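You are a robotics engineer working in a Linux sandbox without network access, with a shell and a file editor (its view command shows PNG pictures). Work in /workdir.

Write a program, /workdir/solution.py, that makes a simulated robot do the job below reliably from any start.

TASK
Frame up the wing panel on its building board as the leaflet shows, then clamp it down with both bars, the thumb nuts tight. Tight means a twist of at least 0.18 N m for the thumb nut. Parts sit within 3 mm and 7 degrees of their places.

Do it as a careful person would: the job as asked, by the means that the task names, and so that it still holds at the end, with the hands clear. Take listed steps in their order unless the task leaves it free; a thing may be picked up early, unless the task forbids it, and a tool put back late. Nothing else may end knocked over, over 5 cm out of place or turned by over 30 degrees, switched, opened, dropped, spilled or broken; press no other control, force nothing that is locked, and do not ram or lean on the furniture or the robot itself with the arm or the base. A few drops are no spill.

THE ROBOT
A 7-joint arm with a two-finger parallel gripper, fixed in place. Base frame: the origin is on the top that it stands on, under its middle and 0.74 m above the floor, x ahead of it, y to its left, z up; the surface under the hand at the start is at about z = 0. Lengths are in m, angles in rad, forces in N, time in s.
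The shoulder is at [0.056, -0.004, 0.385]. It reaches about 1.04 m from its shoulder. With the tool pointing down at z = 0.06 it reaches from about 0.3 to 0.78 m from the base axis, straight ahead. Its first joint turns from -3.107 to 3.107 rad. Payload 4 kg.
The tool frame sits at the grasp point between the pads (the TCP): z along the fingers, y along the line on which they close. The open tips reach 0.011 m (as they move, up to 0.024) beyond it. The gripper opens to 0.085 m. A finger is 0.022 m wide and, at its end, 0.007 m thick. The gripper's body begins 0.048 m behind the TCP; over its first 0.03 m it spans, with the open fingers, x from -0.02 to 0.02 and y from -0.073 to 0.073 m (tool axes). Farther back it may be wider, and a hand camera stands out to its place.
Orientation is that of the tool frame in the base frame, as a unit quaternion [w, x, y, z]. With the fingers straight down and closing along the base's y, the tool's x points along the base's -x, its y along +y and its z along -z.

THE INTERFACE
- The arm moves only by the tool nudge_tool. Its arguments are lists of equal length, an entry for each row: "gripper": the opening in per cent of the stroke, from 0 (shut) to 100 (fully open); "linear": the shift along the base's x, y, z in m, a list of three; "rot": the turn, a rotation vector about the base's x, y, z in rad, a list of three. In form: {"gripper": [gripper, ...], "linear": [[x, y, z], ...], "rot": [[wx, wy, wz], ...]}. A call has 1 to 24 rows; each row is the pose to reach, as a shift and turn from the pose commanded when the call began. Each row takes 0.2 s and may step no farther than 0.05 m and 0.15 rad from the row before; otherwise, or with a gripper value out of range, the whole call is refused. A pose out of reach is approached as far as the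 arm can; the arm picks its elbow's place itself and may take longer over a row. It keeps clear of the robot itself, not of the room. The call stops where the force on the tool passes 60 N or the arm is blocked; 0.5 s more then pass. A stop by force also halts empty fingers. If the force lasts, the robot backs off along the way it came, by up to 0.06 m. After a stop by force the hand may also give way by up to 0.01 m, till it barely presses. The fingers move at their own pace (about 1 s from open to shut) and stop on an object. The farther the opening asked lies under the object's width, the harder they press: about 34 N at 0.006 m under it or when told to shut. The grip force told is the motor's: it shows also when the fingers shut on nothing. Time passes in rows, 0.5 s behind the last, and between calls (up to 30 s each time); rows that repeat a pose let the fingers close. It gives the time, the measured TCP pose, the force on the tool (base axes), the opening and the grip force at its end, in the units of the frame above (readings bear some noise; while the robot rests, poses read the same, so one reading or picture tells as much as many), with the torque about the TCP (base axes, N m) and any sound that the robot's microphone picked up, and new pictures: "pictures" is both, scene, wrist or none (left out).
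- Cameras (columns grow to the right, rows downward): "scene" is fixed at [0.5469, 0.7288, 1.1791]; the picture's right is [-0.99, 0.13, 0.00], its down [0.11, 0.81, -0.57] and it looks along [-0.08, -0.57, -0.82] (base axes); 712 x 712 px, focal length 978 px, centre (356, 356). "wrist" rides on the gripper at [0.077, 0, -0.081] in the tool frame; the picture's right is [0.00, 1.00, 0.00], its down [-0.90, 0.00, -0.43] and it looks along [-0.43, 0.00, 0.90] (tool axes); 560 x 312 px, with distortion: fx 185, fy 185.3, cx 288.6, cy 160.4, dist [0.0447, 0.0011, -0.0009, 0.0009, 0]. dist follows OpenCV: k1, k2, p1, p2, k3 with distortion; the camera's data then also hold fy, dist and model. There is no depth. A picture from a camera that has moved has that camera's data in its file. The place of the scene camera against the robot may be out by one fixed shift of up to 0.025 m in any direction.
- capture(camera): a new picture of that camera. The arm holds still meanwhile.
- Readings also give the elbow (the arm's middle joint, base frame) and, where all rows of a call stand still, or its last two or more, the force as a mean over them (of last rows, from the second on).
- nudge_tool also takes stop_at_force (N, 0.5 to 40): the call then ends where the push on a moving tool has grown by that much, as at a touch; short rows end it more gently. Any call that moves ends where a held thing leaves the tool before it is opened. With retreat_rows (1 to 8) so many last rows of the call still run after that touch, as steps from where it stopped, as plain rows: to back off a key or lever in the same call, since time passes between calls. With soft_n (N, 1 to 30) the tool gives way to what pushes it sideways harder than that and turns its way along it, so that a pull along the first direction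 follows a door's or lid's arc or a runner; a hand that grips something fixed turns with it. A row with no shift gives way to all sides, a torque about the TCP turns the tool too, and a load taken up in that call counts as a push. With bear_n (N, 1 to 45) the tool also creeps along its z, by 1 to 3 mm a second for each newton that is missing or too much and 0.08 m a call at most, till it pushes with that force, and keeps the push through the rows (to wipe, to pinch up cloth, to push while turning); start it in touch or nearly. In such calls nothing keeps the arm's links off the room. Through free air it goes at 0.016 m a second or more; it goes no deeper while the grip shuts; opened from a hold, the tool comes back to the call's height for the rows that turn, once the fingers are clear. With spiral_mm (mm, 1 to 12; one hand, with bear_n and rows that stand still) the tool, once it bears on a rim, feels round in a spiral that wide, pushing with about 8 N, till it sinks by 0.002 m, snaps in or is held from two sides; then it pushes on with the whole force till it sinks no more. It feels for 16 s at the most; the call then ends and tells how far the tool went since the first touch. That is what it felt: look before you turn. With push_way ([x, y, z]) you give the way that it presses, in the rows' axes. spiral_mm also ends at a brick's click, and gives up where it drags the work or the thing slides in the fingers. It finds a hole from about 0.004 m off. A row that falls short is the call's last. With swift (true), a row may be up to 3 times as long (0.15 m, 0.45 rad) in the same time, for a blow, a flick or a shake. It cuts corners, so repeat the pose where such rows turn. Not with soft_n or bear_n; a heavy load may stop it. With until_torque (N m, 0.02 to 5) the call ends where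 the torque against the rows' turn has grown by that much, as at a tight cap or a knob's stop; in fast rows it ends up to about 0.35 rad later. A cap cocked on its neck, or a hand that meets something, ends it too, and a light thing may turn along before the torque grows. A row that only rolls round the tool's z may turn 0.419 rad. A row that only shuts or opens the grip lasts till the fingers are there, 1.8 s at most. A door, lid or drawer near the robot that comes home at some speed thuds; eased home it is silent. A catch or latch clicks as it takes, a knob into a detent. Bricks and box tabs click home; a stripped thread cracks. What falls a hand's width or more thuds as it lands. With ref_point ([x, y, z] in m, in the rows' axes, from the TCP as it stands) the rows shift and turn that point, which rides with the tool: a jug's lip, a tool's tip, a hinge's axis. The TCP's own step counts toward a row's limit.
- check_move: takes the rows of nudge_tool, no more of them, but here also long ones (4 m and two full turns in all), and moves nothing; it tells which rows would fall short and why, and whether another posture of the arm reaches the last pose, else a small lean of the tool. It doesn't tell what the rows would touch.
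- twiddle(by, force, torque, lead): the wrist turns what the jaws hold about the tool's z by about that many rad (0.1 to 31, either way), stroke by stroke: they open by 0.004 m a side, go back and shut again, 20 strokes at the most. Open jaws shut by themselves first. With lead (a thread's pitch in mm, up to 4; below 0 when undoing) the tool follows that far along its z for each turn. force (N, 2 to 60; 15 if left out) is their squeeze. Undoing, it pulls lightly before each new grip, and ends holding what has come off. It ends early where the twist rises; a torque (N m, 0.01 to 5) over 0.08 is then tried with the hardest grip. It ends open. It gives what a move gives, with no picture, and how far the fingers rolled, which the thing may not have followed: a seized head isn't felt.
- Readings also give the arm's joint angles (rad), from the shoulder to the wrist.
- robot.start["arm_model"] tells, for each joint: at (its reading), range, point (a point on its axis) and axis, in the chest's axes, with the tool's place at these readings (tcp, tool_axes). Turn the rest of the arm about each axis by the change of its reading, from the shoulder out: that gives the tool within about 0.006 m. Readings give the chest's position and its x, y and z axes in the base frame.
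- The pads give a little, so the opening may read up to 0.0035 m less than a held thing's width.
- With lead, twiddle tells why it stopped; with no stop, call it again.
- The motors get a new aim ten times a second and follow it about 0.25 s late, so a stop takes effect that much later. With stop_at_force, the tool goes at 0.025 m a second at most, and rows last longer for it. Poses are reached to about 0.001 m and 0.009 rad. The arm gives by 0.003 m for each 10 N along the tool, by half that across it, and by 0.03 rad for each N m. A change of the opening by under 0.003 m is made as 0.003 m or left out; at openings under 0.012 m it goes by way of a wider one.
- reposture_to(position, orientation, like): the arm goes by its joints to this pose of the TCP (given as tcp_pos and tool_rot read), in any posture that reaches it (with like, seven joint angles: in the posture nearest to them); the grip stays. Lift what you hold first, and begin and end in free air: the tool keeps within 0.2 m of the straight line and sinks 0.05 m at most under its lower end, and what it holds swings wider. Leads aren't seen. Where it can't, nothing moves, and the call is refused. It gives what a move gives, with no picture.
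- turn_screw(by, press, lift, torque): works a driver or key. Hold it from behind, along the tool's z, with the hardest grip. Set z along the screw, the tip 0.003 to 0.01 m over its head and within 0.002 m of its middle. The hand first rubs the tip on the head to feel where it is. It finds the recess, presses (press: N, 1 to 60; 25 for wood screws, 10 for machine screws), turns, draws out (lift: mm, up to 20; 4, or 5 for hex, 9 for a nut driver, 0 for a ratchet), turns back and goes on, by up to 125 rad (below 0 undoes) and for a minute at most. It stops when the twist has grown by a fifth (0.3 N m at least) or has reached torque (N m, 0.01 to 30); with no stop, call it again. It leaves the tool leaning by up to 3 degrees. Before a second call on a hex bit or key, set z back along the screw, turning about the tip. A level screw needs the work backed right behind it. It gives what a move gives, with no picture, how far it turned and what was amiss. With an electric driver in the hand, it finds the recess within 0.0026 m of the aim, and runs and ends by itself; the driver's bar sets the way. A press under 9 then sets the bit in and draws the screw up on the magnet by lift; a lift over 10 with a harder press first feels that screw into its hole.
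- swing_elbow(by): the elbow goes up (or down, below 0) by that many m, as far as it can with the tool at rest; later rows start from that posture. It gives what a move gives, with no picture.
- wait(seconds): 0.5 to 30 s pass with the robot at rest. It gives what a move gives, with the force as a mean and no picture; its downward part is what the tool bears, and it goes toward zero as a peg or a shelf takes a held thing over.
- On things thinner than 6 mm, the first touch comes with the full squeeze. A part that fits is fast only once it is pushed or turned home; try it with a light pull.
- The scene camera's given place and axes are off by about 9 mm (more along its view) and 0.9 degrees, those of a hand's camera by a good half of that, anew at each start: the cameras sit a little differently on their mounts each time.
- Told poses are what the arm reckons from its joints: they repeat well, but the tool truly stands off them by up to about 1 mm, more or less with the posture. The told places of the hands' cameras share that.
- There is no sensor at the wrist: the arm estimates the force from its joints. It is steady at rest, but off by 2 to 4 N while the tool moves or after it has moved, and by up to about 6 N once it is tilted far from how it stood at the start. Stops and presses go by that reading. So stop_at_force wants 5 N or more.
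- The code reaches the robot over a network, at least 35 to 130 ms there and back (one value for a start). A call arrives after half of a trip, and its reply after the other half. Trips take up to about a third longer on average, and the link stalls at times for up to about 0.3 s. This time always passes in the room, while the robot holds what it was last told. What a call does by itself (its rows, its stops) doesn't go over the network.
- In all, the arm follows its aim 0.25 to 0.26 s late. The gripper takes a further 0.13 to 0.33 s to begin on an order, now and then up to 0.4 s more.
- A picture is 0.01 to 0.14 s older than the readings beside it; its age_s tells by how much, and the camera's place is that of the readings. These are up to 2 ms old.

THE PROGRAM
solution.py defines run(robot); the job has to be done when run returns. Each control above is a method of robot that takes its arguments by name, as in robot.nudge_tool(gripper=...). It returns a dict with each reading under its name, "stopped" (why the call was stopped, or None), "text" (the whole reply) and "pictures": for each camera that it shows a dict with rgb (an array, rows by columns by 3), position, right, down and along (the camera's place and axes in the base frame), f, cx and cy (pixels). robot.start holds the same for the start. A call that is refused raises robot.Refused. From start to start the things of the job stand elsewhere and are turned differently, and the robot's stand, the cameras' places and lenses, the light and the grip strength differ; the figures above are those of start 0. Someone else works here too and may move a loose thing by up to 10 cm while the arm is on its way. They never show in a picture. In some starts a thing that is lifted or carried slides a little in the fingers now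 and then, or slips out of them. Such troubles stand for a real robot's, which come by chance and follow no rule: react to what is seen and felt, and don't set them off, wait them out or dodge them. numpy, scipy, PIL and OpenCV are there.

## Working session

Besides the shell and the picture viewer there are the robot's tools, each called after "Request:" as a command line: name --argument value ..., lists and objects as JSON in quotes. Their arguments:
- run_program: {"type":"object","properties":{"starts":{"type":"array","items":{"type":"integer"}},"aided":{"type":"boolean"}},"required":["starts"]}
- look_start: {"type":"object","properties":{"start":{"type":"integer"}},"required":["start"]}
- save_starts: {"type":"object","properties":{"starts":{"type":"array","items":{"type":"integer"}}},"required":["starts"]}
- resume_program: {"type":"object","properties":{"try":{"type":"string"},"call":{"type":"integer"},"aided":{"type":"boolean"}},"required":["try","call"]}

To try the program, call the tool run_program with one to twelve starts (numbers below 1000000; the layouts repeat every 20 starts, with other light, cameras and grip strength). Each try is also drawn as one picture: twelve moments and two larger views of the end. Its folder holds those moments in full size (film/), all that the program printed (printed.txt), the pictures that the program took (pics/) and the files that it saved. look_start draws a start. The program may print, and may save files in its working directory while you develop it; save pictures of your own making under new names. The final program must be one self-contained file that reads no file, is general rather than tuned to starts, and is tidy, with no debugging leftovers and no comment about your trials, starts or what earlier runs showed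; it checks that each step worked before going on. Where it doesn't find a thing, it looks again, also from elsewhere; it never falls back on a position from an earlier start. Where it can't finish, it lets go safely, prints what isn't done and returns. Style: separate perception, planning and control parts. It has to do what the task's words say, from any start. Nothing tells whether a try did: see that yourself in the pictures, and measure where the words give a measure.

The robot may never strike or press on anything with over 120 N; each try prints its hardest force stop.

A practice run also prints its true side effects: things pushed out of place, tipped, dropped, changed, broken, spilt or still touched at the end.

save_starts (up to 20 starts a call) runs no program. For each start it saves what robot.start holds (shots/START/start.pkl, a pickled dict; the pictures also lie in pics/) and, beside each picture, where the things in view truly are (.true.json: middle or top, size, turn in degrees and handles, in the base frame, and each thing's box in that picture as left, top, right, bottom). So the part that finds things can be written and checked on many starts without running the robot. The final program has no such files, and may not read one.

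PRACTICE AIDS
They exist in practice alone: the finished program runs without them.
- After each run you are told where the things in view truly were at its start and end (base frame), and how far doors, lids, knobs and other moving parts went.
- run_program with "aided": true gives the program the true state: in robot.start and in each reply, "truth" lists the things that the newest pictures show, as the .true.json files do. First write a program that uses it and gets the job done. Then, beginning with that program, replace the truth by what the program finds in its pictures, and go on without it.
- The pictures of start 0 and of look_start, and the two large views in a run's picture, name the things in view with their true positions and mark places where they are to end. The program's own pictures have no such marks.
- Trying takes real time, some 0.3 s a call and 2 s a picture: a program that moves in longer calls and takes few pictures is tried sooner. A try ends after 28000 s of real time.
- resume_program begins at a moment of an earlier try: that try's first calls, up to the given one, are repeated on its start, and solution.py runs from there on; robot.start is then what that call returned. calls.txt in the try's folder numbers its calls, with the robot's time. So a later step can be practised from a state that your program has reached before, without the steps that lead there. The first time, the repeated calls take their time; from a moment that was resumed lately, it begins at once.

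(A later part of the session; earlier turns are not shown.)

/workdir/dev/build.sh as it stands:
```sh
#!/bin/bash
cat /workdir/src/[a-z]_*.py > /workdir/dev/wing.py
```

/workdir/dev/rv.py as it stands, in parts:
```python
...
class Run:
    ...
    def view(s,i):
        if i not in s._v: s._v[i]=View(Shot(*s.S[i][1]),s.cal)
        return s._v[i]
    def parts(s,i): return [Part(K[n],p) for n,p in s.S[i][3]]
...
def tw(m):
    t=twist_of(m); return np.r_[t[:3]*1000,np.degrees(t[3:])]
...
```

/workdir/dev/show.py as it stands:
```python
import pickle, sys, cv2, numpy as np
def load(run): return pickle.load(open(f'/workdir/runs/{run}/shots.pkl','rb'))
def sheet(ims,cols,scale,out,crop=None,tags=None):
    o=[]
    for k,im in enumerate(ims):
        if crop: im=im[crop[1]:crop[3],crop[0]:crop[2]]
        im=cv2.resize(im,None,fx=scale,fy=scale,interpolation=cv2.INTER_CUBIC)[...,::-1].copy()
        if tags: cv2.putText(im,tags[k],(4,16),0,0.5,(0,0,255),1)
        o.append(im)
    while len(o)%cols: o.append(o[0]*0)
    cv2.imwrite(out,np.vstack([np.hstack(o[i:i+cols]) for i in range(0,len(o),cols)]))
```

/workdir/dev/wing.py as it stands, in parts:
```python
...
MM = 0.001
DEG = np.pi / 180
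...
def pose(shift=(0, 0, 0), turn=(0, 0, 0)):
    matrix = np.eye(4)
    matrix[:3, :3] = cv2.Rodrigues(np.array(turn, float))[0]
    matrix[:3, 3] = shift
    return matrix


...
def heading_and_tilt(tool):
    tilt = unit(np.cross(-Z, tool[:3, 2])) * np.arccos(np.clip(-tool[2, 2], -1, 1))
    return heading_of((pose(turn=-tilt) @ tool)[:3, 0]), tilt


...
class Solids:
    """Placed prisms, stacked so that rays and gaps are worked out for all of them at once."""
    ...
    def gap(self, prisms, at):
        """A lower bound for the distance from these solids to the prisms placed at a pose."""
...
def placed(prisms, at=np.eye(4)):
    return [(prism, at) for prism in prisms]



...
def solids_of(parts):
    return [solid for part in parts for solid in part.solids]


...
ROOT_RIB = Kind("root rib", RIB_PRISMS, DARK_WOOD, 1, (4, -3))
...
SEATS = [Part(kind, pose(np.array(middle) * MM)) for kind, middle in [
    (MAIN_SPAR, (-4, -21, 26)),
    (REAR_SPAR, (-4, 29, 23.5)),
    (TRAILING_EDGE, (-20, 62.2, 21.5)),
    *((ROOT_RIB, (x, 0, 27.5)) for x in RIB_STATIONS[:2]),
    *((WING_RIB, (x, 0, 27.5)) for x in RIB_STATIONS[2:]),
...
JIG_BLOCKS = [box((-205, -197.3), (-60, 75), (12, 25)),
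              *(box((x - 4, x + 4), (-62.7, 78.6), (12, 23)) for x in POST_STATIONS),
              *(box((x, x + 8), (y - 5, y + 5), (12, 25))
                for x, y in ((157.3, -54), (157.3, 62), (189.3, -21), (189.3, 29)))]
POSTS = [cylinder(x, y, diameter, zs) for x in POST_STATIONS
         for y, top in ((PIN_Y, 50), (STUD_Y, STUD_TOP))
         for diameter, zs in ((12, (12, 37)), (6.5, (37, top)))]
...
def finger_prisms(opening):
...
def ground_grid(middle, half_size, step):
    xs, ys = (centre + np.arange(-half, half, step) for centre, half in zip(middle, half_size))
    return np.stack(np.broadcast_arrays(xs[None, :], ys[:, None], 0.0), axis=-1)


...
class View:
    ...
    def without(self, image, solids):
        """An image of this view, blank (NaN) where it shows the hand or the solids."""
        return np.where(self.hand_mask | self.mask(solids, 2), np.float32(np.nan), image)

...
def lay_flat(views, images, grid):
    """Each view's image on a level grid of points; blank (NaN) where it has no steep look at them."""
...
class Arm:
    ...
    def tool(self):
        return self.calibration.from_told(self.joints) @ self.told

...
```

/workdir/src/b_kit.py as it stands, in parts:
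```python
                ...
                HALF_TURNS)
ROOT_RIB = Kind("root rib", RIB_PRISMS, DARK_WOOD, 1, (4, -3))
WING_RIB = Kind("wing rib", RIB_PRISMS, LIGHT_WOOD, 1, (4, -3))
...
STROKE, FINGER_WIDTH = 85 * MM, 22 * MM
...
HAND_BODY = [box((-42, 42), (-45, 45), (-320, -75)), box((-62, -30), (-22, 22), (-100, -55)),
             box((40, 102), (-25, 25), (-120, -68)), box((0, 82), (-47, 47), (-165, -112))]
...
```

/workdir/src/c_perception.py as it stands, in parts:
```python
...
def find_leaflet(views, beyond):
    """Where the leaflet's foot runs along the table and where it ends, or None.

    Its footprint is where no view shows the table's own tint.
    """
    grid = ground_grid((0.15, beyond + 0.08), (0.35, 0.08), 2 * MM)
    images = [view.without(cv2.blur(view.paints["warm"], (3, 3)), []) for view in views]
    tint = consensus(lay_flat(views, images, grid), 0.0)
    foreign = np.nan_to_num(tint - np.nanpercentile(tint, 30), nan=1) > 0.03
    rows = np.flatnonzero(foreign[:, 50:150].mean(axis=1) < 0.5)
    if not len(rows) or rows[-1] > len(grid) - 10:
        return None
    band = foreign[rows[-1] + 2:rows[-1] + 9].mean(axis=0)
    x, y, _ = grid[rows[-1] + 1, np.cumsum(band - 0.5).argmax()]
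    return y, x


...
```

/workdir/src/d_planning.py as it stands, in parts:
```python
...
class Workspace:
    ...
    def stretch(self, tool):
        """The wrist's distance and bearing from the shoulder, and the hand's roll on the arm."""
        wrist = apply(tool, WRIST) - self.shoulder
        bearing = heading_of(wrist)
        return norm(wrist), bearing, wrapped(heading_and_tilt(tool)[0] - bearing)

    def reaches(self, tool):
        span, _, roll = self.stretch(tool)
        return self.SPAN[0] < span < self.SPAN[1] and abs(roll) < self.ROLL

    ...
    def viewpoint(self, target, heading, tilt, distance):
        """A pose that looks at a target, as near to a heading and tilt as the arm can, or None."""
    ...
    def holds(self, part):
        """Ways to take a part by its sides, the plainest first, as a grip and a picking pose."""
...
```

Request:
run_program --starts '[0,1,2,3,4,9,10,14,17,18]' --aided true

```text
start 0: the program ran to its end; ended at 142 s after 75 calls; force stops 0; side effects: wing leaflet is still touched; picture: runs/018_start0/film.png
truly, at the start (base frame, m): leading edge strip middle [0.496, -0.086, 0.017], turned -135.0 degrees; main spar middle [0.501, -0.114, 0.02], turned -135.0 degrees; rear spar middle [0.517, -0.129, 0.018], turned -135.0 degrees; top stringer middle [0.544, -0.134, 0.016], turned -135.0 degrees; trailing edge strip middle [0.565, -0.155, 0.016], turned -135.0 degrees; root rib middle [0.627, 0.214, 0.018], turned -135.0 degrees; root rib middle [0.589, 0.176, 0.018], turned -135.0 degrees; wing rib middle [0.646, 0.233, 0.018], turned -135.0 degrees; wing rib middle [0.608, 0.195, 0.018], turned -135.0 degrees; wing rib middle [0.57, 0.157, 0.018], turned -135.0 degrees; wing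 rib middle [0.225, -0.188, 0.018], turned -135.0 degrees; wing rib middle [0.206, -0.207, 0.018], turned -135.0 degrees; wing rib middle [0.187, -0.226, 0.018], turned -135.0 degrees; wing rib middle [0.168, -0.246, 0.018], turned -135.0 degrees; wing rib middle [0.149, -0.265, 0.018], turned -135.0 degrees; wing tip block middle [0.311, -0.3, 0.017], turned -135.0 degrees
truly, at the end (base frame, m): leading edge strip middle [0.496, -0.086, 0.017], turned -135.0 degrees; main spar middle [0.501, -0.114, 0.02], turned -135.0 degrees; rear spar middle [0.517, -0.129, 0.018], turned -135.0 degrees; top stringer middle [0.544, -0.134, 0.016], turned -135.0 degrees; trailing edge strip middle [0.565, -0.155, 0.016], turned -135.0 degrees; root rib middle [0.627, 0.214, 0.018], turned -135.0 degrees; root rib middle [0.589, 0.176, 0.018], turned -135.0 degrees; wing rib middle [0.646, 0.233, 0.018], turned -135.0 degrees; wing rib middle [0.608, 0.195, 0.018], turned -135.0 degrees; wing rib middle [0.57, 0.157, 0.018], turned -135.0 degrees; wing rib middle [0.225, -0.188, 0.018], turned -135.0 degrees; wing rib middle [0.206, -0.207, 0.018], turned -135.0 degrees; wing rib middle [0.187, -0.226, 0.018], turned -135.0 degrees; wing rib middle [0.168, -0.246, 0.018], turned -135.0 degrees; wing rib middle [0.149, -0.265, 0.018], turned -135.0 degrees; wing tip block middle [0.311, -0.3, 0.017], turned -135.0 degrees
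FAILED at None FellShort('the arm fell short of its aim')

start 1: the program ran to its end; ended at 235 s after 142 calls; force stops 0; side effects: none; picture: runs/018_start1/film.png
truly, at the start (base frame, m): leading edge strip middle [0.496, -0.086, 0.017], turned -135.0 degrees; main spar middle [0.501, -0.114, 0.02], turned -135.0 degrees; rear spar middle [0.517, -0.129, 0.018], turned -135.0 degrees; top stringer middle [0.544, -0.134, 0.016], turned -135.0 degrees; trailing edge strip middle [0.565, -0.155, 0.016], turned -135.0 degrees; root rib middle [0.627, 0.214, 0.018], turned -135.0 degrees; root rib middle [0.589, 0.176, 0.018], turned -135.0 degrees; wing rib middle [0.646, 0.233, 0.018], turned -135.0 degrees; wing rib middle [0.608, 0.195, 0.018], turned -135.0 degrees; wing rib middle [0.57, 0.157, 0.018], turned -135.0 degrees; wing rib middle [0.225, -0.188, 0.018], turned -135.0 degrees; wing rib middle [0.206, -0.207, 0.018], turned -135.0 degrees; wing rib middle [0.187, -0.226, 0.018], turned -135.0 degrees; wing rib middle [0.168, -0.246, 0.018], turned -135.0 degrees; wing rib middle [0.149, -0.265, 0.018], turned -135.0 degrees; wing tip block middle [0.311, -0.3, 0.017], turned -135.0 degrees
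truly, at the end (base frame, m): leading edge strip middle [0.496, -0.086, 0.017], turned -135.0 degrees; main spar middle [0.364, 0.023, 0.026], turned -135.0 degrees; rear spar middle [0.4, -0.012, 0.024], turned -135.0 degrees; top stringer middle [0.544, -0.134, 0.016], turned -135.0 degrees; trailing edge strip middle [0.435, -0.024, 0.022], turned -135.0 degrees; root rib middle [0.627, 0.214, 0.018], turned -135.0 degrees; root rib middle [0.589, 0.176, 0.018], turned -135.0 degrees; wing rib middle [0.646, 0.233, 0.018], turned -135.0 degrees; wing rib middle [0.608, 0.195, 0.018], turned -135.0 degrees; wing rib middle [0.57, 0.157, 0.018], turned -135.0 degrees; wing rib middle [0.225, -0.188, 0.018], turned -135.0 degrees; wing rib middle [0.206, -0.207, 0.018], turned -135.0 degrees; wing rib middle [0.187, -0.226, 0.018], turned -135.0 degrees; wing rib middle [0.168, -0.246, 0.018], turned -135.0 degrees; wing rib middle [0.149, -0.265, 0.018], turned -135.0 degrees; wing tip block middle [0.311, -0.3, 0.017], turned -135.0 degrees
FAILED at 3 Trouble('the root rib cannot be taken from where it lies')

start 2: the program ran to its end; ended at 295 s after 188 calls; force stops 0; side effects: none; picture: runs/018_start2/film.png
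truly, at the start (base frame, m): leading edge strip middle [0.567, -0.016, 0.017], turned -135.0 degrees; main spar middle [0.572, -0.043, 0.02], turned -135.0 degrees; rear spar middle [0.583, -0.064, 0.018], turned -135.0 degrees; top stringer middle [0.614, -0.063, 0.016], turned -135.0 degrees; trailing edge strip middle [0.636, -0.084, 0.016], turned -135.0 degrees; root rib middle [0.698, 0.285, 0.018], turned -135.0 degrees; root rib middle [0.66, 0.247, 0.018], turned -135.0 degrees; wing rib middle [0.717, 0.304, 0.018], turned -135.0 degrees; wing rib middle [0.679, 0.266, 0.018], turned -135.0 degrees; wing rib middle [0.641, 0.228, 0.018], turned -135.0 degrees; wing rib middle [0.296, -0.118, 0.018], turned -135.0 degrees; wing rib middle [0.277, -0.137, 0.018], turned -135.0 degrees; wing rib middle [0.258, -0.156, 0.018], turned -135.0 degrees; wing rib middle [0.238, -0.175, 0.018], turned -135.0 degrees; wing rib middle [0.219, -0.194, 0.018], turned -135.0 degrees; wing tip block middle [0.388, -0.224, 0.017], turned -139.0 degrees
truly, at the end (base frame, m): leading edge strip middle [0.567, -0.016, 0.017], turned -135.0 degrees; main spar middle [0.435, 0.094, 0.026], turned -135.0 degrees; rear spar middle [0.471, 0.059, 0.024], turned -135.0 degrees; top stringer middle [0.614, -0.063, 0.016], turned -135.0 degrees; trailing edge strip middle [0.505, 0.047, 0.022], turned -135.0 degrees; root rib middle [0.698, 0.285, 0.018], turned -135.0 degrees; root rib middle [0.66, 0.247, 0.018], turned -135.0 degrees; wing rib middle [0.717, 0.304, 0.018], turned -135.0 degrees; wing rib middle [0.679, 0.266, 0.018], turned -135.0 degrees; wing rib middle [0.641, 0.228, 0.018], turned -135.0 degrees; wing rib middle [0.296, -0.118, 0.018], turned -135.0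 degrees; wing rib middle [0.277, -0.137, 0.018], turned -135.0 degrees; wing rib middle [0.258, -0.156, 0.018], turned -135.0 degrees; wing rib middle [0.238, -0.175, 0.018], turned -135.0 degrees; wing rib middle [0.219, -0.194, 0.018], turned -135.0 degrees; wing tip block middle [0.388, -0.224, 0.017], turned -139.0 degrees
FAILED at 3 Trouble('the root rib cannot be taken from where it lies')

start 3: the program ran to its end; ended at 143 s after 74 calls; force stops 0; side effects: none; picture: runs/018_start3/film.png
truly, at the start (base frame, m): leading edge strip middle [0.412, 0.19, 0.017], turned -90.0 degrees; main spar middle [0.435, 0.174, 0.02], turned -90.0 degrees; rear spar middle [0.457, 0.174, 0.018], turned -90.0 degrees; top stringer middle [0.479, 0.19, 0.016], turned -90.0 degrees; trailing edge strip middle [0.509, 0.19, 0.016], turned -90.0 degrees; root rib middle [0.292, 0.495, 0.018], turned -90.0 degrees; root rib middle [0.292, 0.441, 0.018], turned -90.0 degrees; wing rib middle [0.292, 0.522, 0.018], turned -90.0 degrees; wing rib middle [0.292, 0.468, 0.018], turned -90.0 degrees; wing rib middle [0.292, 0.414, 0.018], turned -90.0 degrees; wing rib middle [0.292, -0.074, 0.018], turned -90.0 degrees; wing rib middle [0.292, -0.101, 0.018], turned -90.0 degrees; wing rib middle [0.292, -0.128, 0.018], turned -90.0 degrees; wing rib middle [0.292, -0.155, 0.018], turned -90.0 degrees; wing rib middle [0.292, -0.182, 0.018], turned -90.0 degrees; wing tip block middle [0.431, -0.102, 0.017], turned -90.0 degrees
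truly, at the end (base frame, m): leading edge strip middle [0.412, 0.19, 0.017], turned -90.0 degrees; main spar middle [0.435, 0.174, 0.02], turned -90.0 degrees; rear spar middle [0.457, 0.174, 0.018], turned -90.0 degrees; top stringer middle [0.479, 0.19, 0.016], turned -90.0 degrees; trailing edge strip middle [0.509, 0.19, 0.016], turned -90.0 degrees; root rib middle [0.292, 0.495, 0.018], turned -90.0 degrees; root rib middle [0.292, 0.441, 0.018], turned -90.0 degrees; wing rib middle [0.292, 0.522, 0.018], turned -90.0 degrees; wing rib middle [0.292, 0.468, 0.018], turned -90.0 degrees; wing rib middle [0.292, 0.414, 0.018], turned -90.0 degrees; wing rib middle [0.292, -0.074, 0.018], turned -90.0 degrees; wing rib middle [0.292, -0.101, 0.018], turned -90.0 degrees; wing rib middle [0.292, -0.128, 0.018], turned -90.0 degrees; wing rib middle [0.292, -0.155, 0.018], turned -90.0 degrees; wing rib middle [0.292, -0.182, 0.018], turned -90.0 degrees; wing tip block middle [0.431, -0.102, 0.017], turned -90.0 degrees
FAILED at None FellShort('the arm fell short of its aim')

start 4: the program ran to its end; ended at 249 s after 144 calls; force stops 0; side effects: none; picture: runs/018_start4/film.png
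truly, at the start (base frame, m): leading edge strip middle [0.492, -0.091, 0.017], turned -135.0 degrees; main spar middle [0.501, -0.114, 0.02], turned -135.0 degrees; rear spar middle [0.517, -0.129, 0.018], turned -135.0 degrees; top stringer middle [0.544, -0.134, 0.016], turned -135.0 degrees; trailing edge strip middle [0.565, -0.155, 0.016], turned -135.0 degrees; root rib middle [0.627, 0.214, 0.018], turned -135.0 degrees; root rib middle [0.589, 0.176, 0.018], turned -135.0 degrees; wing rib middle [0.646, 0.233, 0.018], turned -135.0 degrees; wing rib middle [0.608, 0.195, 0.018], turned -135.0 degrees; wing rib middle [0.57, 0.157, 0.018], turned -135.0 degrees; wing rib middle [0.225, -0.188, 0.018], turned -135.0 degrees; wing rib middle [0.206, -0.207, 0.018], turned -135.0 degrees; wing rib middle [0.187, -0.226, 0.018], turned -135.0 degrees; wing rib middle [0.168, -0.246, 0.018], turned -135.0 degrees; wing rib middle [0.149, -0.265, 0.018], turned -135.0 degrees; wing tip block middle [0.312, -0.3, 0.017], turned -133.0 degrees
truly, at the end (base frame, m): leading edge strip middle [0.492, -0.091, 0.017], turned -135.0 degrees; main spar middle [0.364, 0.024, 0.026], turned -135.0 degrees; rear spar middle [0.399, -0.012, 0.024], turned -135.0 degrees; top stringer middle [0.544, -0.134, 0.016], turned -135.0 degrees; trailing edge strip middle [0.434, -0.024, 0.022], turned -135.0 degrees; root rib middle [0.627, 0.214, 0.018], turned -135.0 degrees; root rib middle [0.589, 0.176, 0.018], turned -135.0 degrees; wing rib middle [0.646, 0.233, 0.018], turned -135.0 degrees; wing rib middle [0.608, 0.195, 0.018], turned -135.0 degrees; wing rib middle [0.57, 0.157, 0.018], turned -135.0 degrees; wing rib middle [0.225, -0.188, 0.018], turned -135.0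 degrees; wing rib middle [0.206, -0.207, 0.018], turned -135.0 degrees; wing rib middle [0.187, -0.226, 0.018], turned -135.0 degrees; wing rib middle [0.168, -0.246, 0.018], turned -135.0 degrees; wing rib middle [0.149, -0.265, 0.018], turned -135.0 degrees; wing tip block middle [0.312, -0.3, 0.017], turned -133.0 degrees
FAILED at 3 Trouble('the root rib cannot be taken from where it lies')

start 9: the program ran to its end; ended at 249 s after 148 calls; force stops 0; side effects: none; picture: runs/018_start9/film.png
truly, at the start (base frame, m): leading edge strip middle [0.34, -0.362, 0.017], turned 180.0 degrees; main spar middle [0.324, -0.385, 0.02], turned 180.0 degrees; rear spar middle [0.324, -0.407, 0.018], turned 180.0 degrees; top stringer middle [0.34, -0.429, 0.016], turned 180.0 degrees; trailing edge strip middle [0.34, -0.459, 0.016], turned 180.0 degrees; root rib middle [0.645, -0.243, 0.018], turned 180.0 degrees; root rib middle [0.591, -0.242, 0.018], turned 180.0 degrees; wing rib middle [0.672, -0.243, 0.018], turned 180.0 degrees; wing rib middle [0.618, -0.243, 0.018], turned 180.0 degrees; wing rib middle [0.564, -0.242, 0.018], turned 180.0 degrees; wing rib middle [0.076, -0.242, 0.018], turned 180.0 degrees; wing rib middle [0.049, -0.242, 0.018], turned 180.0 degrees; wing rib middle [0.022, -0.242, 0.018], turned 180.0 degrees; wing rib middle [-0.005, -0.242, 0.018], turned 180.0 degrees; wing rib middle [-0.032, -0.242, 0.018], turned 180.0 degrees; wing tip block middle [0.056, -0.382, 0.017], turned 177.0 degrees
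truly, at the end (base frame, m): leading edge strip middle [0.34, -0.362, 0.017], turned 180.0 degrees; main spar middle [0.324, -0.191, 0.026], turned 180.0 degrees; rear spar middle [0.324, -0.241, 0.024], turned 180.0 degrees; top stringer middle [0.34, -0.429, 0.016], turned 180.0 degrees; trailing edge strip middle [0.34, -0.274, 0.022], turned 180.0 degrees; root rib middle [0.645, -0.243, 0.018], turned 180.0 degrees; root rib middle [0.591, -0.242, 0.018], turned 180.0 degrees; wing rib middle [0.672, -0.243, 0.018], turned 180.0 degrees; wing rib middle [0.618, -0.243, 0.018], turned 180.0 degrees; wing rib middle [0.564, -0.242, 0.018], turned 180.0 degrees; wing rib middle [0.076, -0.242, 0.018], turned 180.0 degrees; wing rib middle [0.049, -0.242, 0.018], turned 180.0 degrees; wing rib middle [0.022, -0.242, 0.018], turned 180.0 degrees; wing rib middle [-0.005, -0.242, 0.018], turned 180.0 degrees; wing rib middle [-0.032, -0.242, 0.018], turned 180.0 degrees; wing tip block middle [0.056, -0.382, 0.017], turned 177.0 degrees
FAILED at 3 Trouble('the root rib cannot be taken from where it lies')

start 10: the program ran to its end; ended at 181 s after 108 calls; force stops 0; side effects: none; picture: runs/018_start10/film.png
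truly, at the start (base frame, m): leading edge strip middle [0.567, -0.015, 0.017], turned -135.0 degrees; main spar middle [0.572, -0.043, 0.02], turned -135.0 degrees; rear spar middle [0.588, -0.059, 0.018], turned -135.0 degrees; top stringer middle [0.614, -0.063, 0.016], turned -135.0 degrees; trailing edge strip middle [0.636, -0.084, 0.016], turned -135.0 degrees; root rib middle [0.698, 0.285, 0.018], turned -135.0 degrees; root rib middle [0.66, 0.247, 0.018], turned -135.0 degrees; wing rib middle [0.717, 0.304, 0.018], turned -135.0 degrees; wing rib middle [0.679, 0.266, 0.018], turned -135.0 degrees; wing rib middle [0.641, 0.228, 0.018], turned -135.0 degrees; wing rib middle [0.296, -0.117, 0.018], turned -135.0 degrees; wing rib middle [0.277, -0.137, 0.018], turned -135.0 degrees; wing rib middle [0.258, -0.156, 0.018], turned -135.0 degrees; wing rib middle [0.239, -0.175, 0.018], turned -135.0 degrees; wing rib middle [0.219, -0.194, 0.018], turned -135.0 degrees; wing tip block middle [0.382, -0.229, 0.017], turned -135.0 degrees
truly, at the end (base frame, m): leading edge strip middle [0.567, -0.015, 0.017], turned -135.0 degrees; main spar middle [0.573, -0.047, 0.02], turned -135.0 degrees; rear spar middle [0.588, -0.059, 0.018], turned -135.0 degrees; top stringer middle [0.614, -0.063, 0.016], turned -135.0 degrees; trailing edge strip middle [0.636, -0.084, 0.016], turned -135.0 degrees; root rib middle [0.698, 0.285, 0.018], turned -135.0 degrees; root rib middle [0.66, 0.247, 0.018], turned -135.0 degrees; wing rib middle [0.717, 0.304, 0.018], turned -135.0 degrees; wing rib middle [0.679, 0.266, 0.018], turned -135.0 degrees; wing rib middle [0.641, 0.228, 0.018], turned -135.0 degrees; wing rib middle [0.296, -0.117, 0.018], turned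 -135.0 degrees; wing rib middle [0.277, -0.137, 0.018], turned -135.0 degrees; wing rib middle [0.258, -0.156, 0.018], turned -135.0 degrees; wing rib middle [0.239, -0.175, 0.018], turned -135.0 degrees; wing rib middle [0.219, -0.194, 0.018], turned -135.0 degrees; wing tip block middle [0.382, -0.229, 0.017], turned -135.0 degrees
FAILED at 0 Trouble('the main spar cannot be taken from where it lies')

start 14: the program ran to its end; ended at 226 s after 141 calls; force stops 0; side effects: none; picture: runs/018_start14/film.png
truly, at the start (base frame, m): leading edge strip middle [0.567, -0.015, 0.017], turned -135.0 degrees; main spar middle [0.572, -0.043, 0.02], turned -135.0 degrees; rear spar middle [0.588, -0.059, 0.018], turned -135.0 degrees; top stringer middle [0.614, -0.063, 0.016], turned -135.0 degrees; trailing edge strip middle [0.636, -0.084, 0.016], turned -135.0 degrees; root rib middle [0.698, 0.285, 0.018], turned -135.0 degrees; root rib middle [0.66, 0.247, 0.018], turned -135.0 degrees; wing rib middle [0.717, 0.304, 0.018], turned -135.0 degrees; wing rib middle [0.679, 0.266, 0.018], turned -135.0 degrees; wing rib middle [0.641, 0.228, 0.018], turned -135.0 degrees; wing rib middle [0.296, -0.117, 0.018], turned -135.0 degrees; wing rib middle [0.277, -0.137, 0.018], turned -135.0 degrees; wing rib middle [0.258, -0.156, 0.018], turned -135.0 degrees; wing rib middle [0.239, -0.175, 0.018], turned -135.0 degrees; wing rib middle [0.219, -0.194, 0.018], turned -135.0 degrees; wing tip block middle [0.382, -0.229, 0.017], turned -135.0 degrees
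truly, at the end (base frame, m): leading edge strip middle [0.567, -0.015, 0.017], turned -135.0 degrees; main spar middle [0.435, 0.094, 0.026], turned -135.0 degrees; rear spar middle [0.471, 0.059, 0.024], turned -135.0 degrees; top stringer middle [0.614, -0.063, 0.016], turned -135.0 degrees; trailing edge strip middle [0.505, 0.047, 0.022], turned -135.0 degrees; root rib middle [0.698, 0.285, 0.018], turned -135.0 degrees; root rib middle [0.66, 0.247, 0.018], turned -135.0 degrees; wing rib middle [0.717, 0.304, 0.018], turned -135.0 degrees; wing rib middle [0.679, 0.266, 0.018], turned -135.0 degrees; wing rib middle [0.641, 0.228, 0.018], turned -135.0 degrees; wing rib middle [0.296, -0.117, 0.018], turned -135.0 degrees; wing rib middle [0.277, -0.137, 0.018], turned -135.0 degrees; wing rib middle [0.258, -0.156, 0.018], turned -135.0 degrees; wing rib middle [0.239, -0.175, 0.018], turned -135.0 degrees; wing rib middle [0.219, -0.194, 0.018], turned -135.0 degrees; wing tip block middle [0.382, -0.229, 0.017], turned -135.0 degrees
FAILED at 3 Trouble('the root rib cannot be taken from where it lies')

start 17: the program ran to its end; ended at 219 s after 139 calls; force stops 0; side effects: none; picture: runs/018_start17/film.png
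truly, at the start (base frame, m): leading edge strip middle [0.581, 0.002, 0.017], turned -45.0 degrees; main spar middle [0.609, 0.007, 0.02], turned -45.0 degrees; rear spar middle [0.624, 0.022, 0.018], turned -45.0 degrees; top stringer middle [0.629, 0.049, 0.016], turned -45.0 degrees; trailing edge strip middle [0.65, 0.07, 0.016], turned -45.0 degrees; root rib middle [0.281, 0.133, 0.018], turned -45.0 degrees; root rib middle [0.319, 0.094, 0.018], turned -45.0 degrees; wing rib middle [0.262, 0.152, 0.018], turned -45.0 degrees; wing rib middle [0.3, 0.113, 0.018], turned -45.0 degrees; wing rib middle [0.338, 0.075, 0.018], turned -45.0 degrees; wing rib middle [0.683, -0.27, 0.018], turned -45.0 degrees; wing rib middle [0.702, -0.289, 0.018], turned -45.0 degrees; wing rib middle [0.722, -0.308, 0.018], turned -45.0 degrees; wing rib middle [0.741, -0.327, 0.018], turned -45.0 degrees; wing rib middle [0.76, -0.346, 0.018], turned -45.0 degrees; wing tip block middle [0.795, -0.184, 0.017], turned -45.0 degrees
truly, at the end (base frame, m): leading edge strip middle [0.581, 0.002, 0.017], turned -45.0 degrees; main spar middle [0.471, -0.131, 0.026], turned -45.0 degrees; rear spar middle [0.507, -0.095, 0.024], turned -45.0 degrees; top stringer middle [0.628, 0.049, 0.016], turned -45.0 degrees; trailing edge strip middle [0.519, -0.061, 0.022], turned -45.0 degrees; root rib middle [0.281, 0.133, 0.018], turned -45.0 degrees; root rib middle [0.319, 0.094, 0.018], turned -45.0 degrees; wing rib middle [0.262, 0.152, 0.018], turned -45.0 degrees; wing rib middle [0.3, 0.113, 0.018], turned -45.0 degrees; wing rib middle [0.338, 0.075, 0.018], turned -45.0 degrees; wing rib middle [0.683, -0.27, 0.018], turned -45.0 degrees; wing rib middle [0.702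, -0.289, 0.018], turned -45.0 degrees; wing rib middle [0.722, -0.308, 0.018], turned -45.0 degrees; wing rib middle [0.741, -0.327, 0.018], turned -45.0 degrees; wing rib middle [0.76, -0.346, 0.018], turned -45.0 degrees; wing tip block middle [0.795, -0.184, 0.017], turned -45.0 degrees
FAILED at 3 Trouble('the root rib cannot be taken from where it lies')

start 18: the program ran to its end; ended at 231 s after 137 calls; force stops 0; side effects: none; picture: runs/018_start18/film.png
truly, at the start (base frame, m): leading edge strip middle [0.496, -0.086, 0.017], turned -135.0 degrees; main spar middle [0.501, -0.114, 0.02], turned -135.0 degrees; rear spar middle [0.517, -0.129, 0.018], turned -135.0 degrees; top stringer middle [0.544, -0.134, 0.016], turned -135.0 degrees; trailing edge strip middle [0.565, -0.155, 0.016], turned -135.0 degrees; root rib middle [0.627, 0.214, 0.018], turned -135.0 degrees; root rib middle [0.589, 0.176, 0.018], turned -135.0 degrees; wing rib middle [0.646, 0.233, 0.018], turned -135.0 degrees; wing rib middle [0.608, 0.195, 0.018], turned -135.0 degrees; wing rib middle [0.57, 0.157, 0.018], turned -135.0 degrees; wing rib middle [0.225, -0.188, 0.018], turned -135.0 degrees; wing rib middle [0.206, -0.207, 0.018], turned -135.0 degrees; wing rib middle [0.187, -0.226, 0.018], turned -135.0 degrees; wing rib middle [0.168, -0.246, 0.018], turned -135.0 degrees; wing rib middle [0.149, -0.265, 0.018], turned -135.0 degrees; wing tip block middle [0.311, -0.3, 0.017], turned -135.0 degrees
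truly, at the end (base frame, m): leading edge strip middle [0.496, -0.086, 0.017], turned -135.0 degrees; main spar middle [0.364, 0.023, 0.026], turned -135.0 degrees; rear spar middle [0.4, -0.012, 0.024], turned -135.0 degrees; top stringer middle [0.544, -0.134, 0.016], turned -135.0 degrees; trailing edge strip middle [0.434, -0.024, 0.022], turned -135.0 degrees; root rib middle [0.627, 0.214, 0.018], turned -135.0 degrees; root rib middle [0.589, 0.176, 0.018], turned -135.0 degrees; wing rib middle [0.646, 0.233, 0.018], turned -135.0 degrees; wing rib middle [0.608, 0.195, 0.018], turned -135.0 degrees; wing rib middle [0.57, 0.157, 0.018], turned -135.0 degrees; wing rib middle [0.225, -0.188, 0.018], turned -135.0 degrees; wing rib middle [0.206, -0.207, 0.018], turned -135.0 degrees; wing rib middle [0.187, -0.226, 0.018], turned -135.0 degrees; wing rib middle [0.168, -0.246, 0.018], turned -135.0 degrees; wing rib middle [0.149, -0.265, 0.018], turned -135.0 degrees; wing tip block middle [0.311, -0.3, 0.017], turned -135.0 degrees
FAILED at 3 Trouble('the root rib cannot be taken from where it lies')
```

```bash
cd /workdir; for s in 0 3 1 10; do echo == $s; cut -c1-170 runs/018_start$s/log.txt | tail -22; done; head -qn1 runs/018_start*/log.txt
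```

```text
== 0
During handling of the above exception, another exception occurred:

Traceback (most recent call last):
  File "solution.py", line 1545, in run
    B.lookout.survey(); sys.path.insert(0,'/workdir/dev'); import cal
    ~~~~~~~~~~~~~~~~^^
  File "solution.py", line 1262, in survey
    views += self.views_of(self.looks_down(self.nook_looks()))
             ~~~~~~~~~~~~~^^^^^^^^^^^^^^^^^^^^^^^^^^^^^^^^^^^^
  File "solution.py", line 1198, in views_of
    return [View(shot, self.arm.calibration) for shot in self.shots_of(looks)]
                                                         ~~~~~~~~~~~~~^^^^^^^
  File "solution.py", line 1194, in shots_of
    self.arm.travel(goal)
    ~~~~~~~~~~~~~~~^^^^^^
  File "solution.py", line 1117, in travel
    self.follow(self.space.route(self.tool, goal, self.opening, self.joints[-1]), settle=1)
    ~~~~~~~~~~~^^^^^^^^^^^^^^^^^^^^^^^^^^^^^^^^^^^^^^^^^^^^^^^^^^^^^^^^^^^^^^^^^^^^^^^^^^^^
  File "solution.py", line 1105, in follow
    raise FellShort("the arm fell short of its aim")
<run_path>.FellShort: the arm fell short of its aim

== 3
During handling of the above exception, another exception occurred:

Traceback (most recent call last):
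  File "solution.py", line 1545, in run
    B.lookout.survey(); sys.path.insert(0,'/workdir/dev'); import cal
    ~~~~~~~~~~~~~~~~^^
  File "solution.py", line 1262, in survey
    views += self.views_of(self.looks_down(self.nook_looks()))
             ~~~~~~~~~~~~~^^^^^^^^^^^^^^^^^^^^^^^^^^^^^^^^^^^^
  File "solution.py", line 1198, in views_of
    return [View(shot, self.arm.calibration) for shot in self.shots_of(looks)]
                                                         ~~~~~~~~~~~~~^^^^^^^
  File "solution.py", line 1194, in shots_of
    self.arm.travel(goal)
    ~~~~~~~~~~~~~~~^^^^^^
  File "solution.py", line 1117, in travel
    self.follow(self.space.route(self.tool, goal, self.opening, self.joints[-1]), settle=1)
    ~~~~~~~~~~~^^^^^^^^^^^^^^^^^^^^^^^^^^^^^^^^^^^^^^^^^^^^^^^^^^^^^^^^^^^^^^^^^^^^^^^^^^^^
  File "solution.py", line 1105, in follow
    raise FellShort("the arm fell short of its aim")
<run_path>.FellShort: the arm fell short of its aim

== 1
                      ~~~~~~~^^^^^^^^^^^^^^^
  File "solution.py", line 1330, in build
    self.install(seat)
    ~~~~~~~~~~~~^^^^^^
  File "solution.py", line 1525, in install
    i=SEATS.index(seat); STATE['tag']=i; dump(B,'state%d.pkl'%i); say(i,seat.kind.name,'call',STATE.get('n'),'t',s.arm.reading['time_s']); f(s,seat)
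                                                                                                                                           ~^^^^^^^^
  File "solution.py", line 1346, in install
    put_in(part, seat, probes)
    ~~~~~~^^^^^^^^^^^^^^^^^^^^
  File "solution.py", line 1443, in slot_in
    with self.holding(part, [seat.pose @ twin for twin in part.kind.symmetries]) as tool:
         ~~~~~~~~~~~~^^^^^^^^^^^^^^^^^^^^^^^^^^^^^^^^^^^^^^^^^^^^^^^^^^^^^^^^^^^
    return next(self.gen)
  File "solution.py", line 1407, in holding
    grip, goal = self.pick(part, goals)
                 ~~~~~~~~~^^^^^^^^^^^^^
  File "solution.py", line 1368, in pick
    raise Trouble(f"the {kind.name} cannot be taken from where it lies")
<run_path>.Trouble: the root rib cannot be taken from where it lies

== 10
                      ~~~~~~~^^^^^^^^^^^^^^^
  File "solution.py", line 1330, in build
    self.install(seat)
    ~~~~~~~~~~~~^^^^^^
  File "solution.py", line 1525, in install
    i=SEATS.index(seat); STATE['tag']=i; dump(B,'state%d.pkl'%i); say(i,seat.kind.name,'call',STATE.get('n'),'t',s.arm.reading['time_s']); f(s,seat)
                                                                                                                                           ~^^^^^^^^
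  File "solution.py", line 1346, in install
    put_in(part, seat, probes)
    ~~~~~~^^^^^^^^^^^^^^^^^^^^
  File "solution.py", line 1443, in slot_in
    with self.holding(part, [seat.pose @ twin for twin in part.kind.symmetries]) as tool:
         ~~~~~~~~~~~~^^^^^^^^^^^^^^^^^^^^^^^^^^^^^^^^^^^^^^^^^^^^^^^^^^^^^^^^^^^
    return next(self.gen)
  File "solution.py", line 1407, in holding
    grip, goal = self.pick(part, goals)
                 ~~~~~~~~~^^^^^^^^^^^^^
  File "solution.py", line 1368, in pick
    raise Trouble(f"the {kind.name} cannot be taken from where it lies")
<run_path>.Trouble: the main spar cannot be taken from where it lies

   ! reposture_to None 
found 20 leaflet [282.0 184.0] board [-0.5 0.0 0.5 0.0 0.0 0.0]
found 20 leaflet [278.0 190.0] board [-0.0 -0.0 0.8 -0.0 0.0 -0.0]
found 20 leaflet [290.0 230.0] board [-0.2 0.5 0.5 0.0 0.0 -0.0]
found 20 leaflet [286.0 190.0] board [0.1 -0.7 0.7 -0.0 0.0 -0.0]
found 20 leaflet [282.0 226.0] board [-0.3 0.2 0.8 0.0 -0.0 0.0]
found 20 leaflet [280.0 200.0] board [0.2 0.2 0.4 -0.0 0.0 -0.0]
   ! reposture_to None 
found 20 leaflet [290.0 238.0] board [-0.8 0.0 0.4 -0.0 0.0 0.0]
found 20 leaflet [290.0 216.0] board [-0.1 0.2 0.7 0.0 0.0 -0.1]
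```

View /workdir/runs/018_start0/film.png

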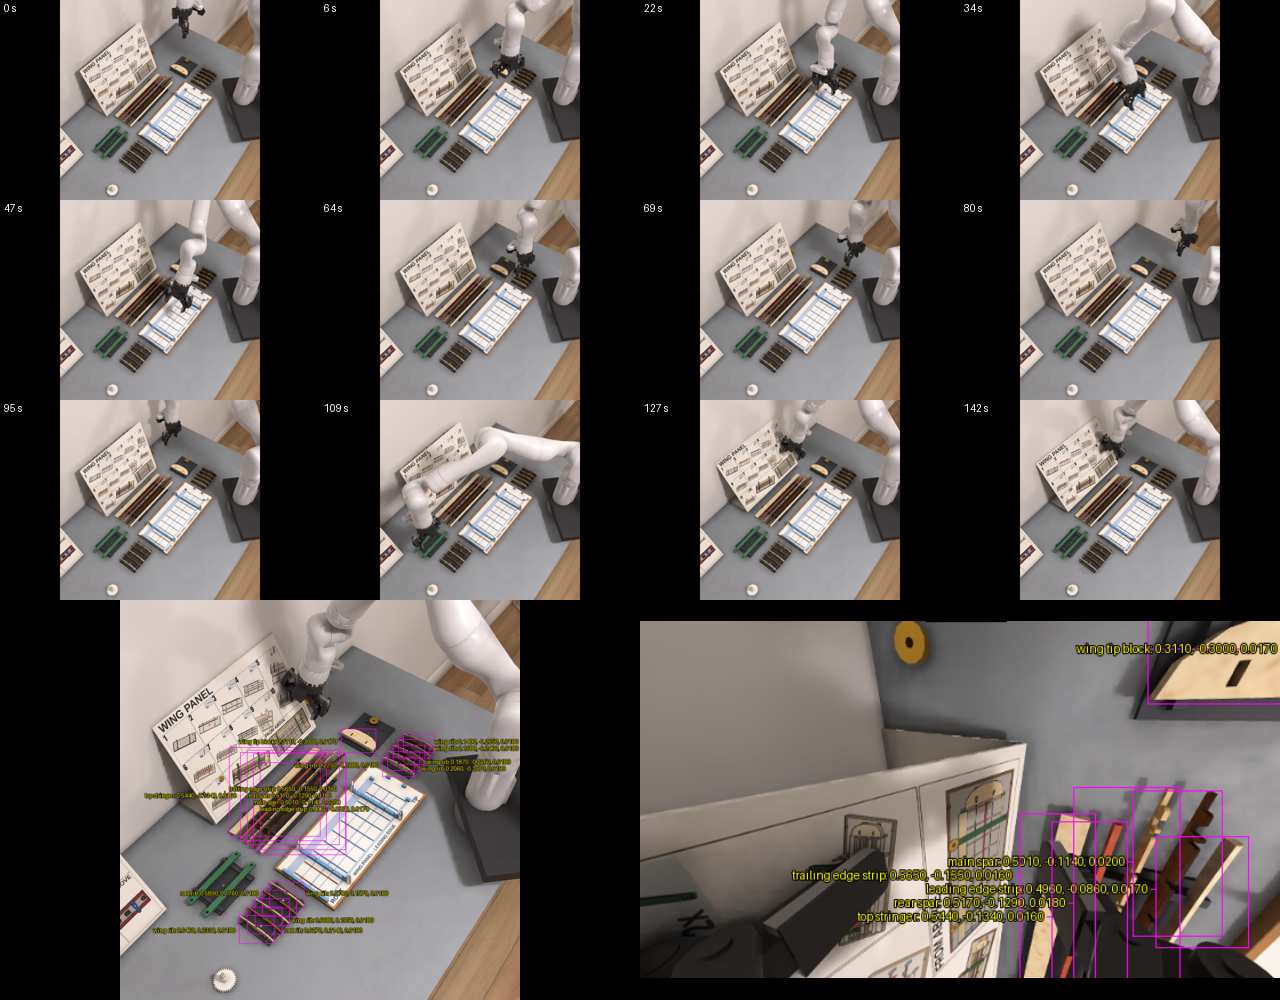

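```bash
cd /workdir/dev; cat > t31.py <<'E'
from rv import *
ims=[];tags=[]
for n in (0,3,1,2,4,9,10,14,17,18):
    R=Run('018_start%d'%n)
    V=[R.view(i) for i,s in enumerate(R.S) if s[0] is None and s[1][0]=='wrist'][:27]
    grid=ground_grid((0.15,0.33),(0.2,0.09),1*MM)
    fl=[lay_flat(V,[v.without(v.rgb[...,k].copy(),[]) for v in V],grid) for k in range(3)]
    im=np.dstack([np.nanmedian(f,axis=0) for f in fl])
    im=np.uint8(np.clip(np.nan_to_num(im)*300,0,255)).copy()
    foot,end=R.space.leaflet
    cv2.circle(im,(int((end+0.05)*1000),int((foot-0.24)*1000)),3,(255,0,0),-1)
    for x in range(0,400,50): cv2.line(im,(x,0),(x,6),(0,255,0),1)
    ims.append(im[::-1]); tags.append('%d %s'%(n,np.array(R.space.leaflet)*1000))
sheet(ims,4,1,'/workdir/v/a.png',tags=tags)
R=Run('018_start1'); P=R.parts(len(R.S)-1)
p=[q for q in P if q.kind is ROOT_RIB][0]; others=[q for q in P if q is not p]
things=Solids(placed([*JIG_BLOCKS,*POSTS])+solids_of(others))
grip,pick=next(R.space.holds(p))
print(tw(p.pose),things.gap(finger_prisms(0.007),pick),things.gap(finger_prisms(0.007),SEATS[3].pose@grip),R.space.reaches(pick),R.space.reaches(SEATS[3].pose@grip))
for q in others: 
    g=Solids(q.solids).gap(finger_prisms(0.007),SEATS[3].pose@grip)
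    if g<0.003: print(q.kind.name,g)
print([round(Solids(placed([b])).gap(finger_prisms(0.007),SEATS[3].pose@grip)*1000,1) for b in JIG_BLOCKS])
E
python t31.py 2>&1 | grep -v Warn
```

```text
  im=np.dstack([np.nanmedian(f,axis=0) for f in fl])
[-271.11   30.39   17.42    0.     -0.     -0.07] 0.008576084836626585 -0.00019999999999475992 True True
[np.float64(-0.2), np.float64(36.5), np.float64(229.5), np.float64(280.8), np.float64(280.8), np.float64(310.3), np.float64(310.3)]
```

View /workdir/v/a.png

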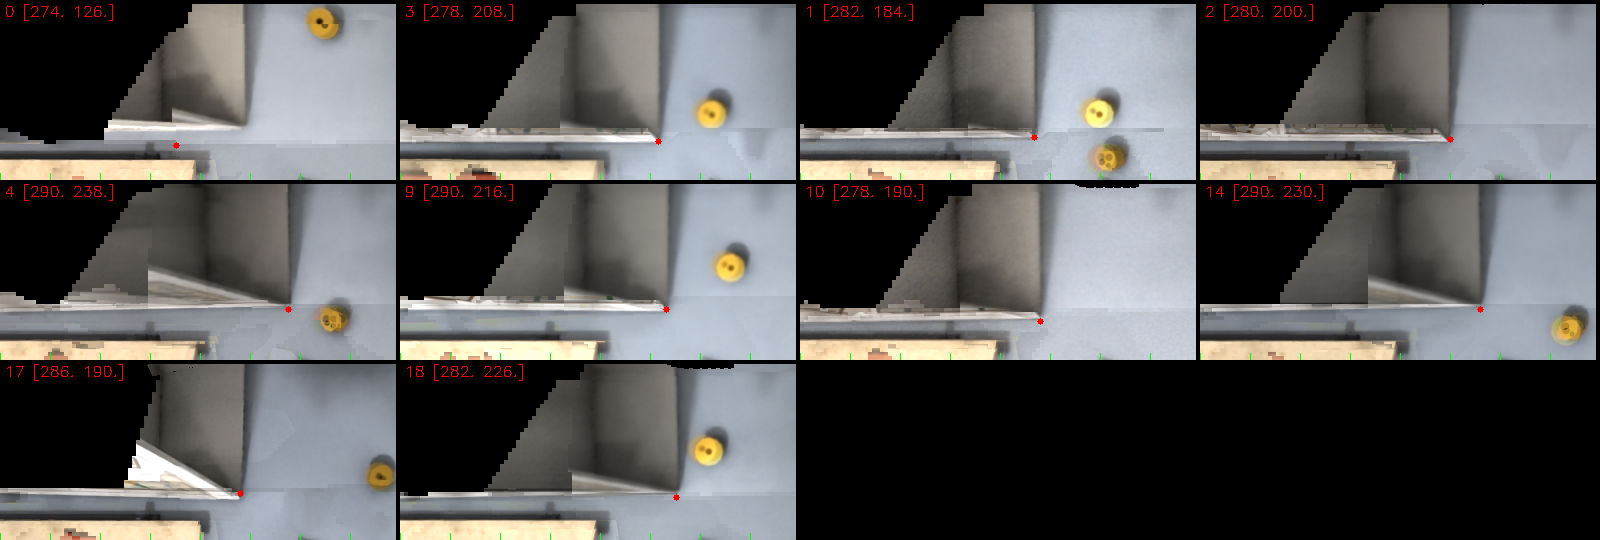

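```bash
cd /workdir; sed -i 's/band = foreign\[rows\[-1\] + 2:rows\[-1\] + 9\].mean(axis=0)/band = foreign[rows[-1] + 10:rows[-1] + 50].mean(axis=0)/' src/c_perception.py
sed -i 's/ROOT_RIB = Kind("root rib", RIB_PRISMS, DARK_WOOD, 1, (4, -3))/ROOT_RIB = Kind("root rib", RIB_PRISMS, DARK_WOOD, 1, (4, -1.5))/' src/b_kit.py; dev/build.sh; cd dev
cat > t31.py <<'E'
from rv import *
for n in (0,3,1,2,4,9,10,14,17,18):
    R=Run('018_start%d'%n)
    V=[R.view(i) for i,s in enumerate(R.S) if s[0] is None and s[1][0]=='wrist']
    print(n,len(V),np.array(find_leaflet(V[:27],0.25))*1000,R.space.shoulder*1000)
    if n in(3,1,17):
        foot,end=R.space.leaflet
        for x,side in((0.09,90),(0.1,0),(0.2,45)):
            g=R.space.viewpoint(np.array([end+x,foot+0.08,0]),side*DEG,0*Z,0.21)
            print('   ',g[:3,3]*1000,np.degrees(heading_and_tilt(g)[0]),np.degrees(heading_and_tilt(g)[1]),R.space.stretch(g),R.space.fixtures.gap(HAND_BODY+finger_prisms(STROKE),g))
        for v,s in zip(V[-4:],[s for s in R.S if s[0] is None and s[1][0]=='wrist'][-4:]): print('  shot',v.tool[:3,3]*1000,s[1][3])
E
python t31.py; tail -14 ../runs/018_start3/calls.txt
```

```text
0 28 [274. 196.] [ 227.73 -219.39  384.49]
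3 28 [278. 210.] [ 170.01 -201.69  384.61]
    [295.59 306.92 121.89] 90.0 [ 4.87 -1.11  0.  ] (np.float64(0.49900640742886543), np.float64(1.3277885594210468), np.float64(0.24300776737384977)) 0.01020200503167673
    [257.31 316.79 114.9 ] -1.1762459609391683e-16 [19.42 -4.79  0.  ] (np.float64(0.4208260150909261), np.float64(1.4228372657827262), np.float64(-1.4228372657827262)) 0.011481711237082193
    [375.1  319.38 122.05] 44.99999999999999 [ 4.6  -1.96  0.  ] (np.float64(0.5349782176626674), np.float64(1.1971813536164637), np.float64(-0.41178319021901544)) 0.009636210831402092
  shot [-339.63  138.41  125.61] [ 0.88  1.02 -0.22  1.16  0.23  0.99 -1.12]
  shot [-339.99    9.17  125.99] [ 1.07  0.9  -0.2   1.45  0.21  0.82 -1.33]
  shot [-239.91    9.46  126.23] [ 0.95  0.76 -0.21  1.8   0.25  0.61 -1.31]
  shot [295.33 307.   122.64] [-0.54  0.87 -0.47  1.66  0.59  0.68 -0.23]
1 30 [282. 186.] [ 227.36 -219.23  384.3 ]
    [273.14 310.69 121.81] 90.0 [ 4.98 -0.4   0.  ] (np.float64(0.506992075788086), np.float64(1.4843014107082675), np.float64(0.08649491608662885)) 0.010596196625443144
    [239.32 319.41 116.88] -7.765223981828374e-17 [19.91 -1.94  0.  ] (np.float64(0.4339162056945131), np.float64(1.5668972888581982), np.float64(-1.5668972888581982)) 0.015276348546492735
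    [352.52 322.88 122.27] 45.0 [ 4.83 -1.3   0.  ] (np.float64(0.5314322729893108), np.float64(1.3457461434436042), np.float64(-0.5603479800461559)) 0.010410495279450926
  shot [-239.      9.94  125.91] [ 0.16  0.85 -0.28  1.57  0.31  0.76 -1.36]
  shot [272.72 310.6  120.53] [-1.14  0.88 -0.45  1.62  0.56  0.68 -0.36]
  shot [240.57 320.16 116.24] [-0.78  0.76  0.03  1.9   0.11  0.12 -1.67]
  shot [352.67 323.33 121.97] [-1.22  0.89 -0.35  1.53  0.44  0.71 -0.9 ]
2 30 [280. 200.] [ 327.38 -219.24  384.57]
4 30 [290. 238.] [ 227.55 -219.65  384.34]
9 30 [290. 218.] [ 259.95 -211.75  384.23]
10 30 [278. 192.] [ 327.42 -219.32  383.97]
14 30 [290. 232.] [ 327.64 -219.74  384.38]
17 30 [286. 224.] [-387.58 -219.58  383.85]
    [211.78 272.57 122.62] 90.0 [ 23.08 -26.31   0.  ] (np.float64(0.5981751906917685), np.float64(0.6778314855268553), np.float64(0.8929648412680411)) 0.014395057519445031
    [258.65 298.38 109.16] 90.0 [ 13.08 -15.13   0.  ] (np.float64(0.722596560059082), np.float64(0.6702315801150682), np.float64(0.9005647466798283)) 0.008285214243937744
    [303.83 295.24 126.44] 44.99999999999999 [ 18.05 -23.96   0.  ] (np.float64(0.7073548150508738), np.float64(0.6388488591425894), np.float64(0.1465493042548589)) 0.0300686621021313
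  shot [-239.41    9.94  125.54] [ 0.16  0.55 -0.06  2.42  0.13  0.18  0.45]
  shot [211.56 272.78 121.85] [-0.17  1.07 -0.13  1.25  0.28  0.23  0.68]
  shot [258.27 298.4  108.82] [-0.15  1.4  -0.23  0.38  0.22  1.03  0.86]
  shot [304.78 295.64 126.44] [-0.17  1.33 -0.1   0.54  0.12  0.75  0.11]
18 30 [282. 228.] [ 227.5  -219.26  384.03]
61 104.2 s capture
62 106.3 s nudge_tool
63 106.4 s capture
64 108.4 s nudge_tool
65 108.5 s capture
66 112.2 s capture
67 117.2 s nudge_tool
68 118.4 s nudge_tool
69 118.4 s capture
70 126.1 s nudge_tool
71 128.7 s nudge_tool
72 137.1 s reposture_to
73 141.3 s nudge_tool
74 143.4 s nudge_tool
```

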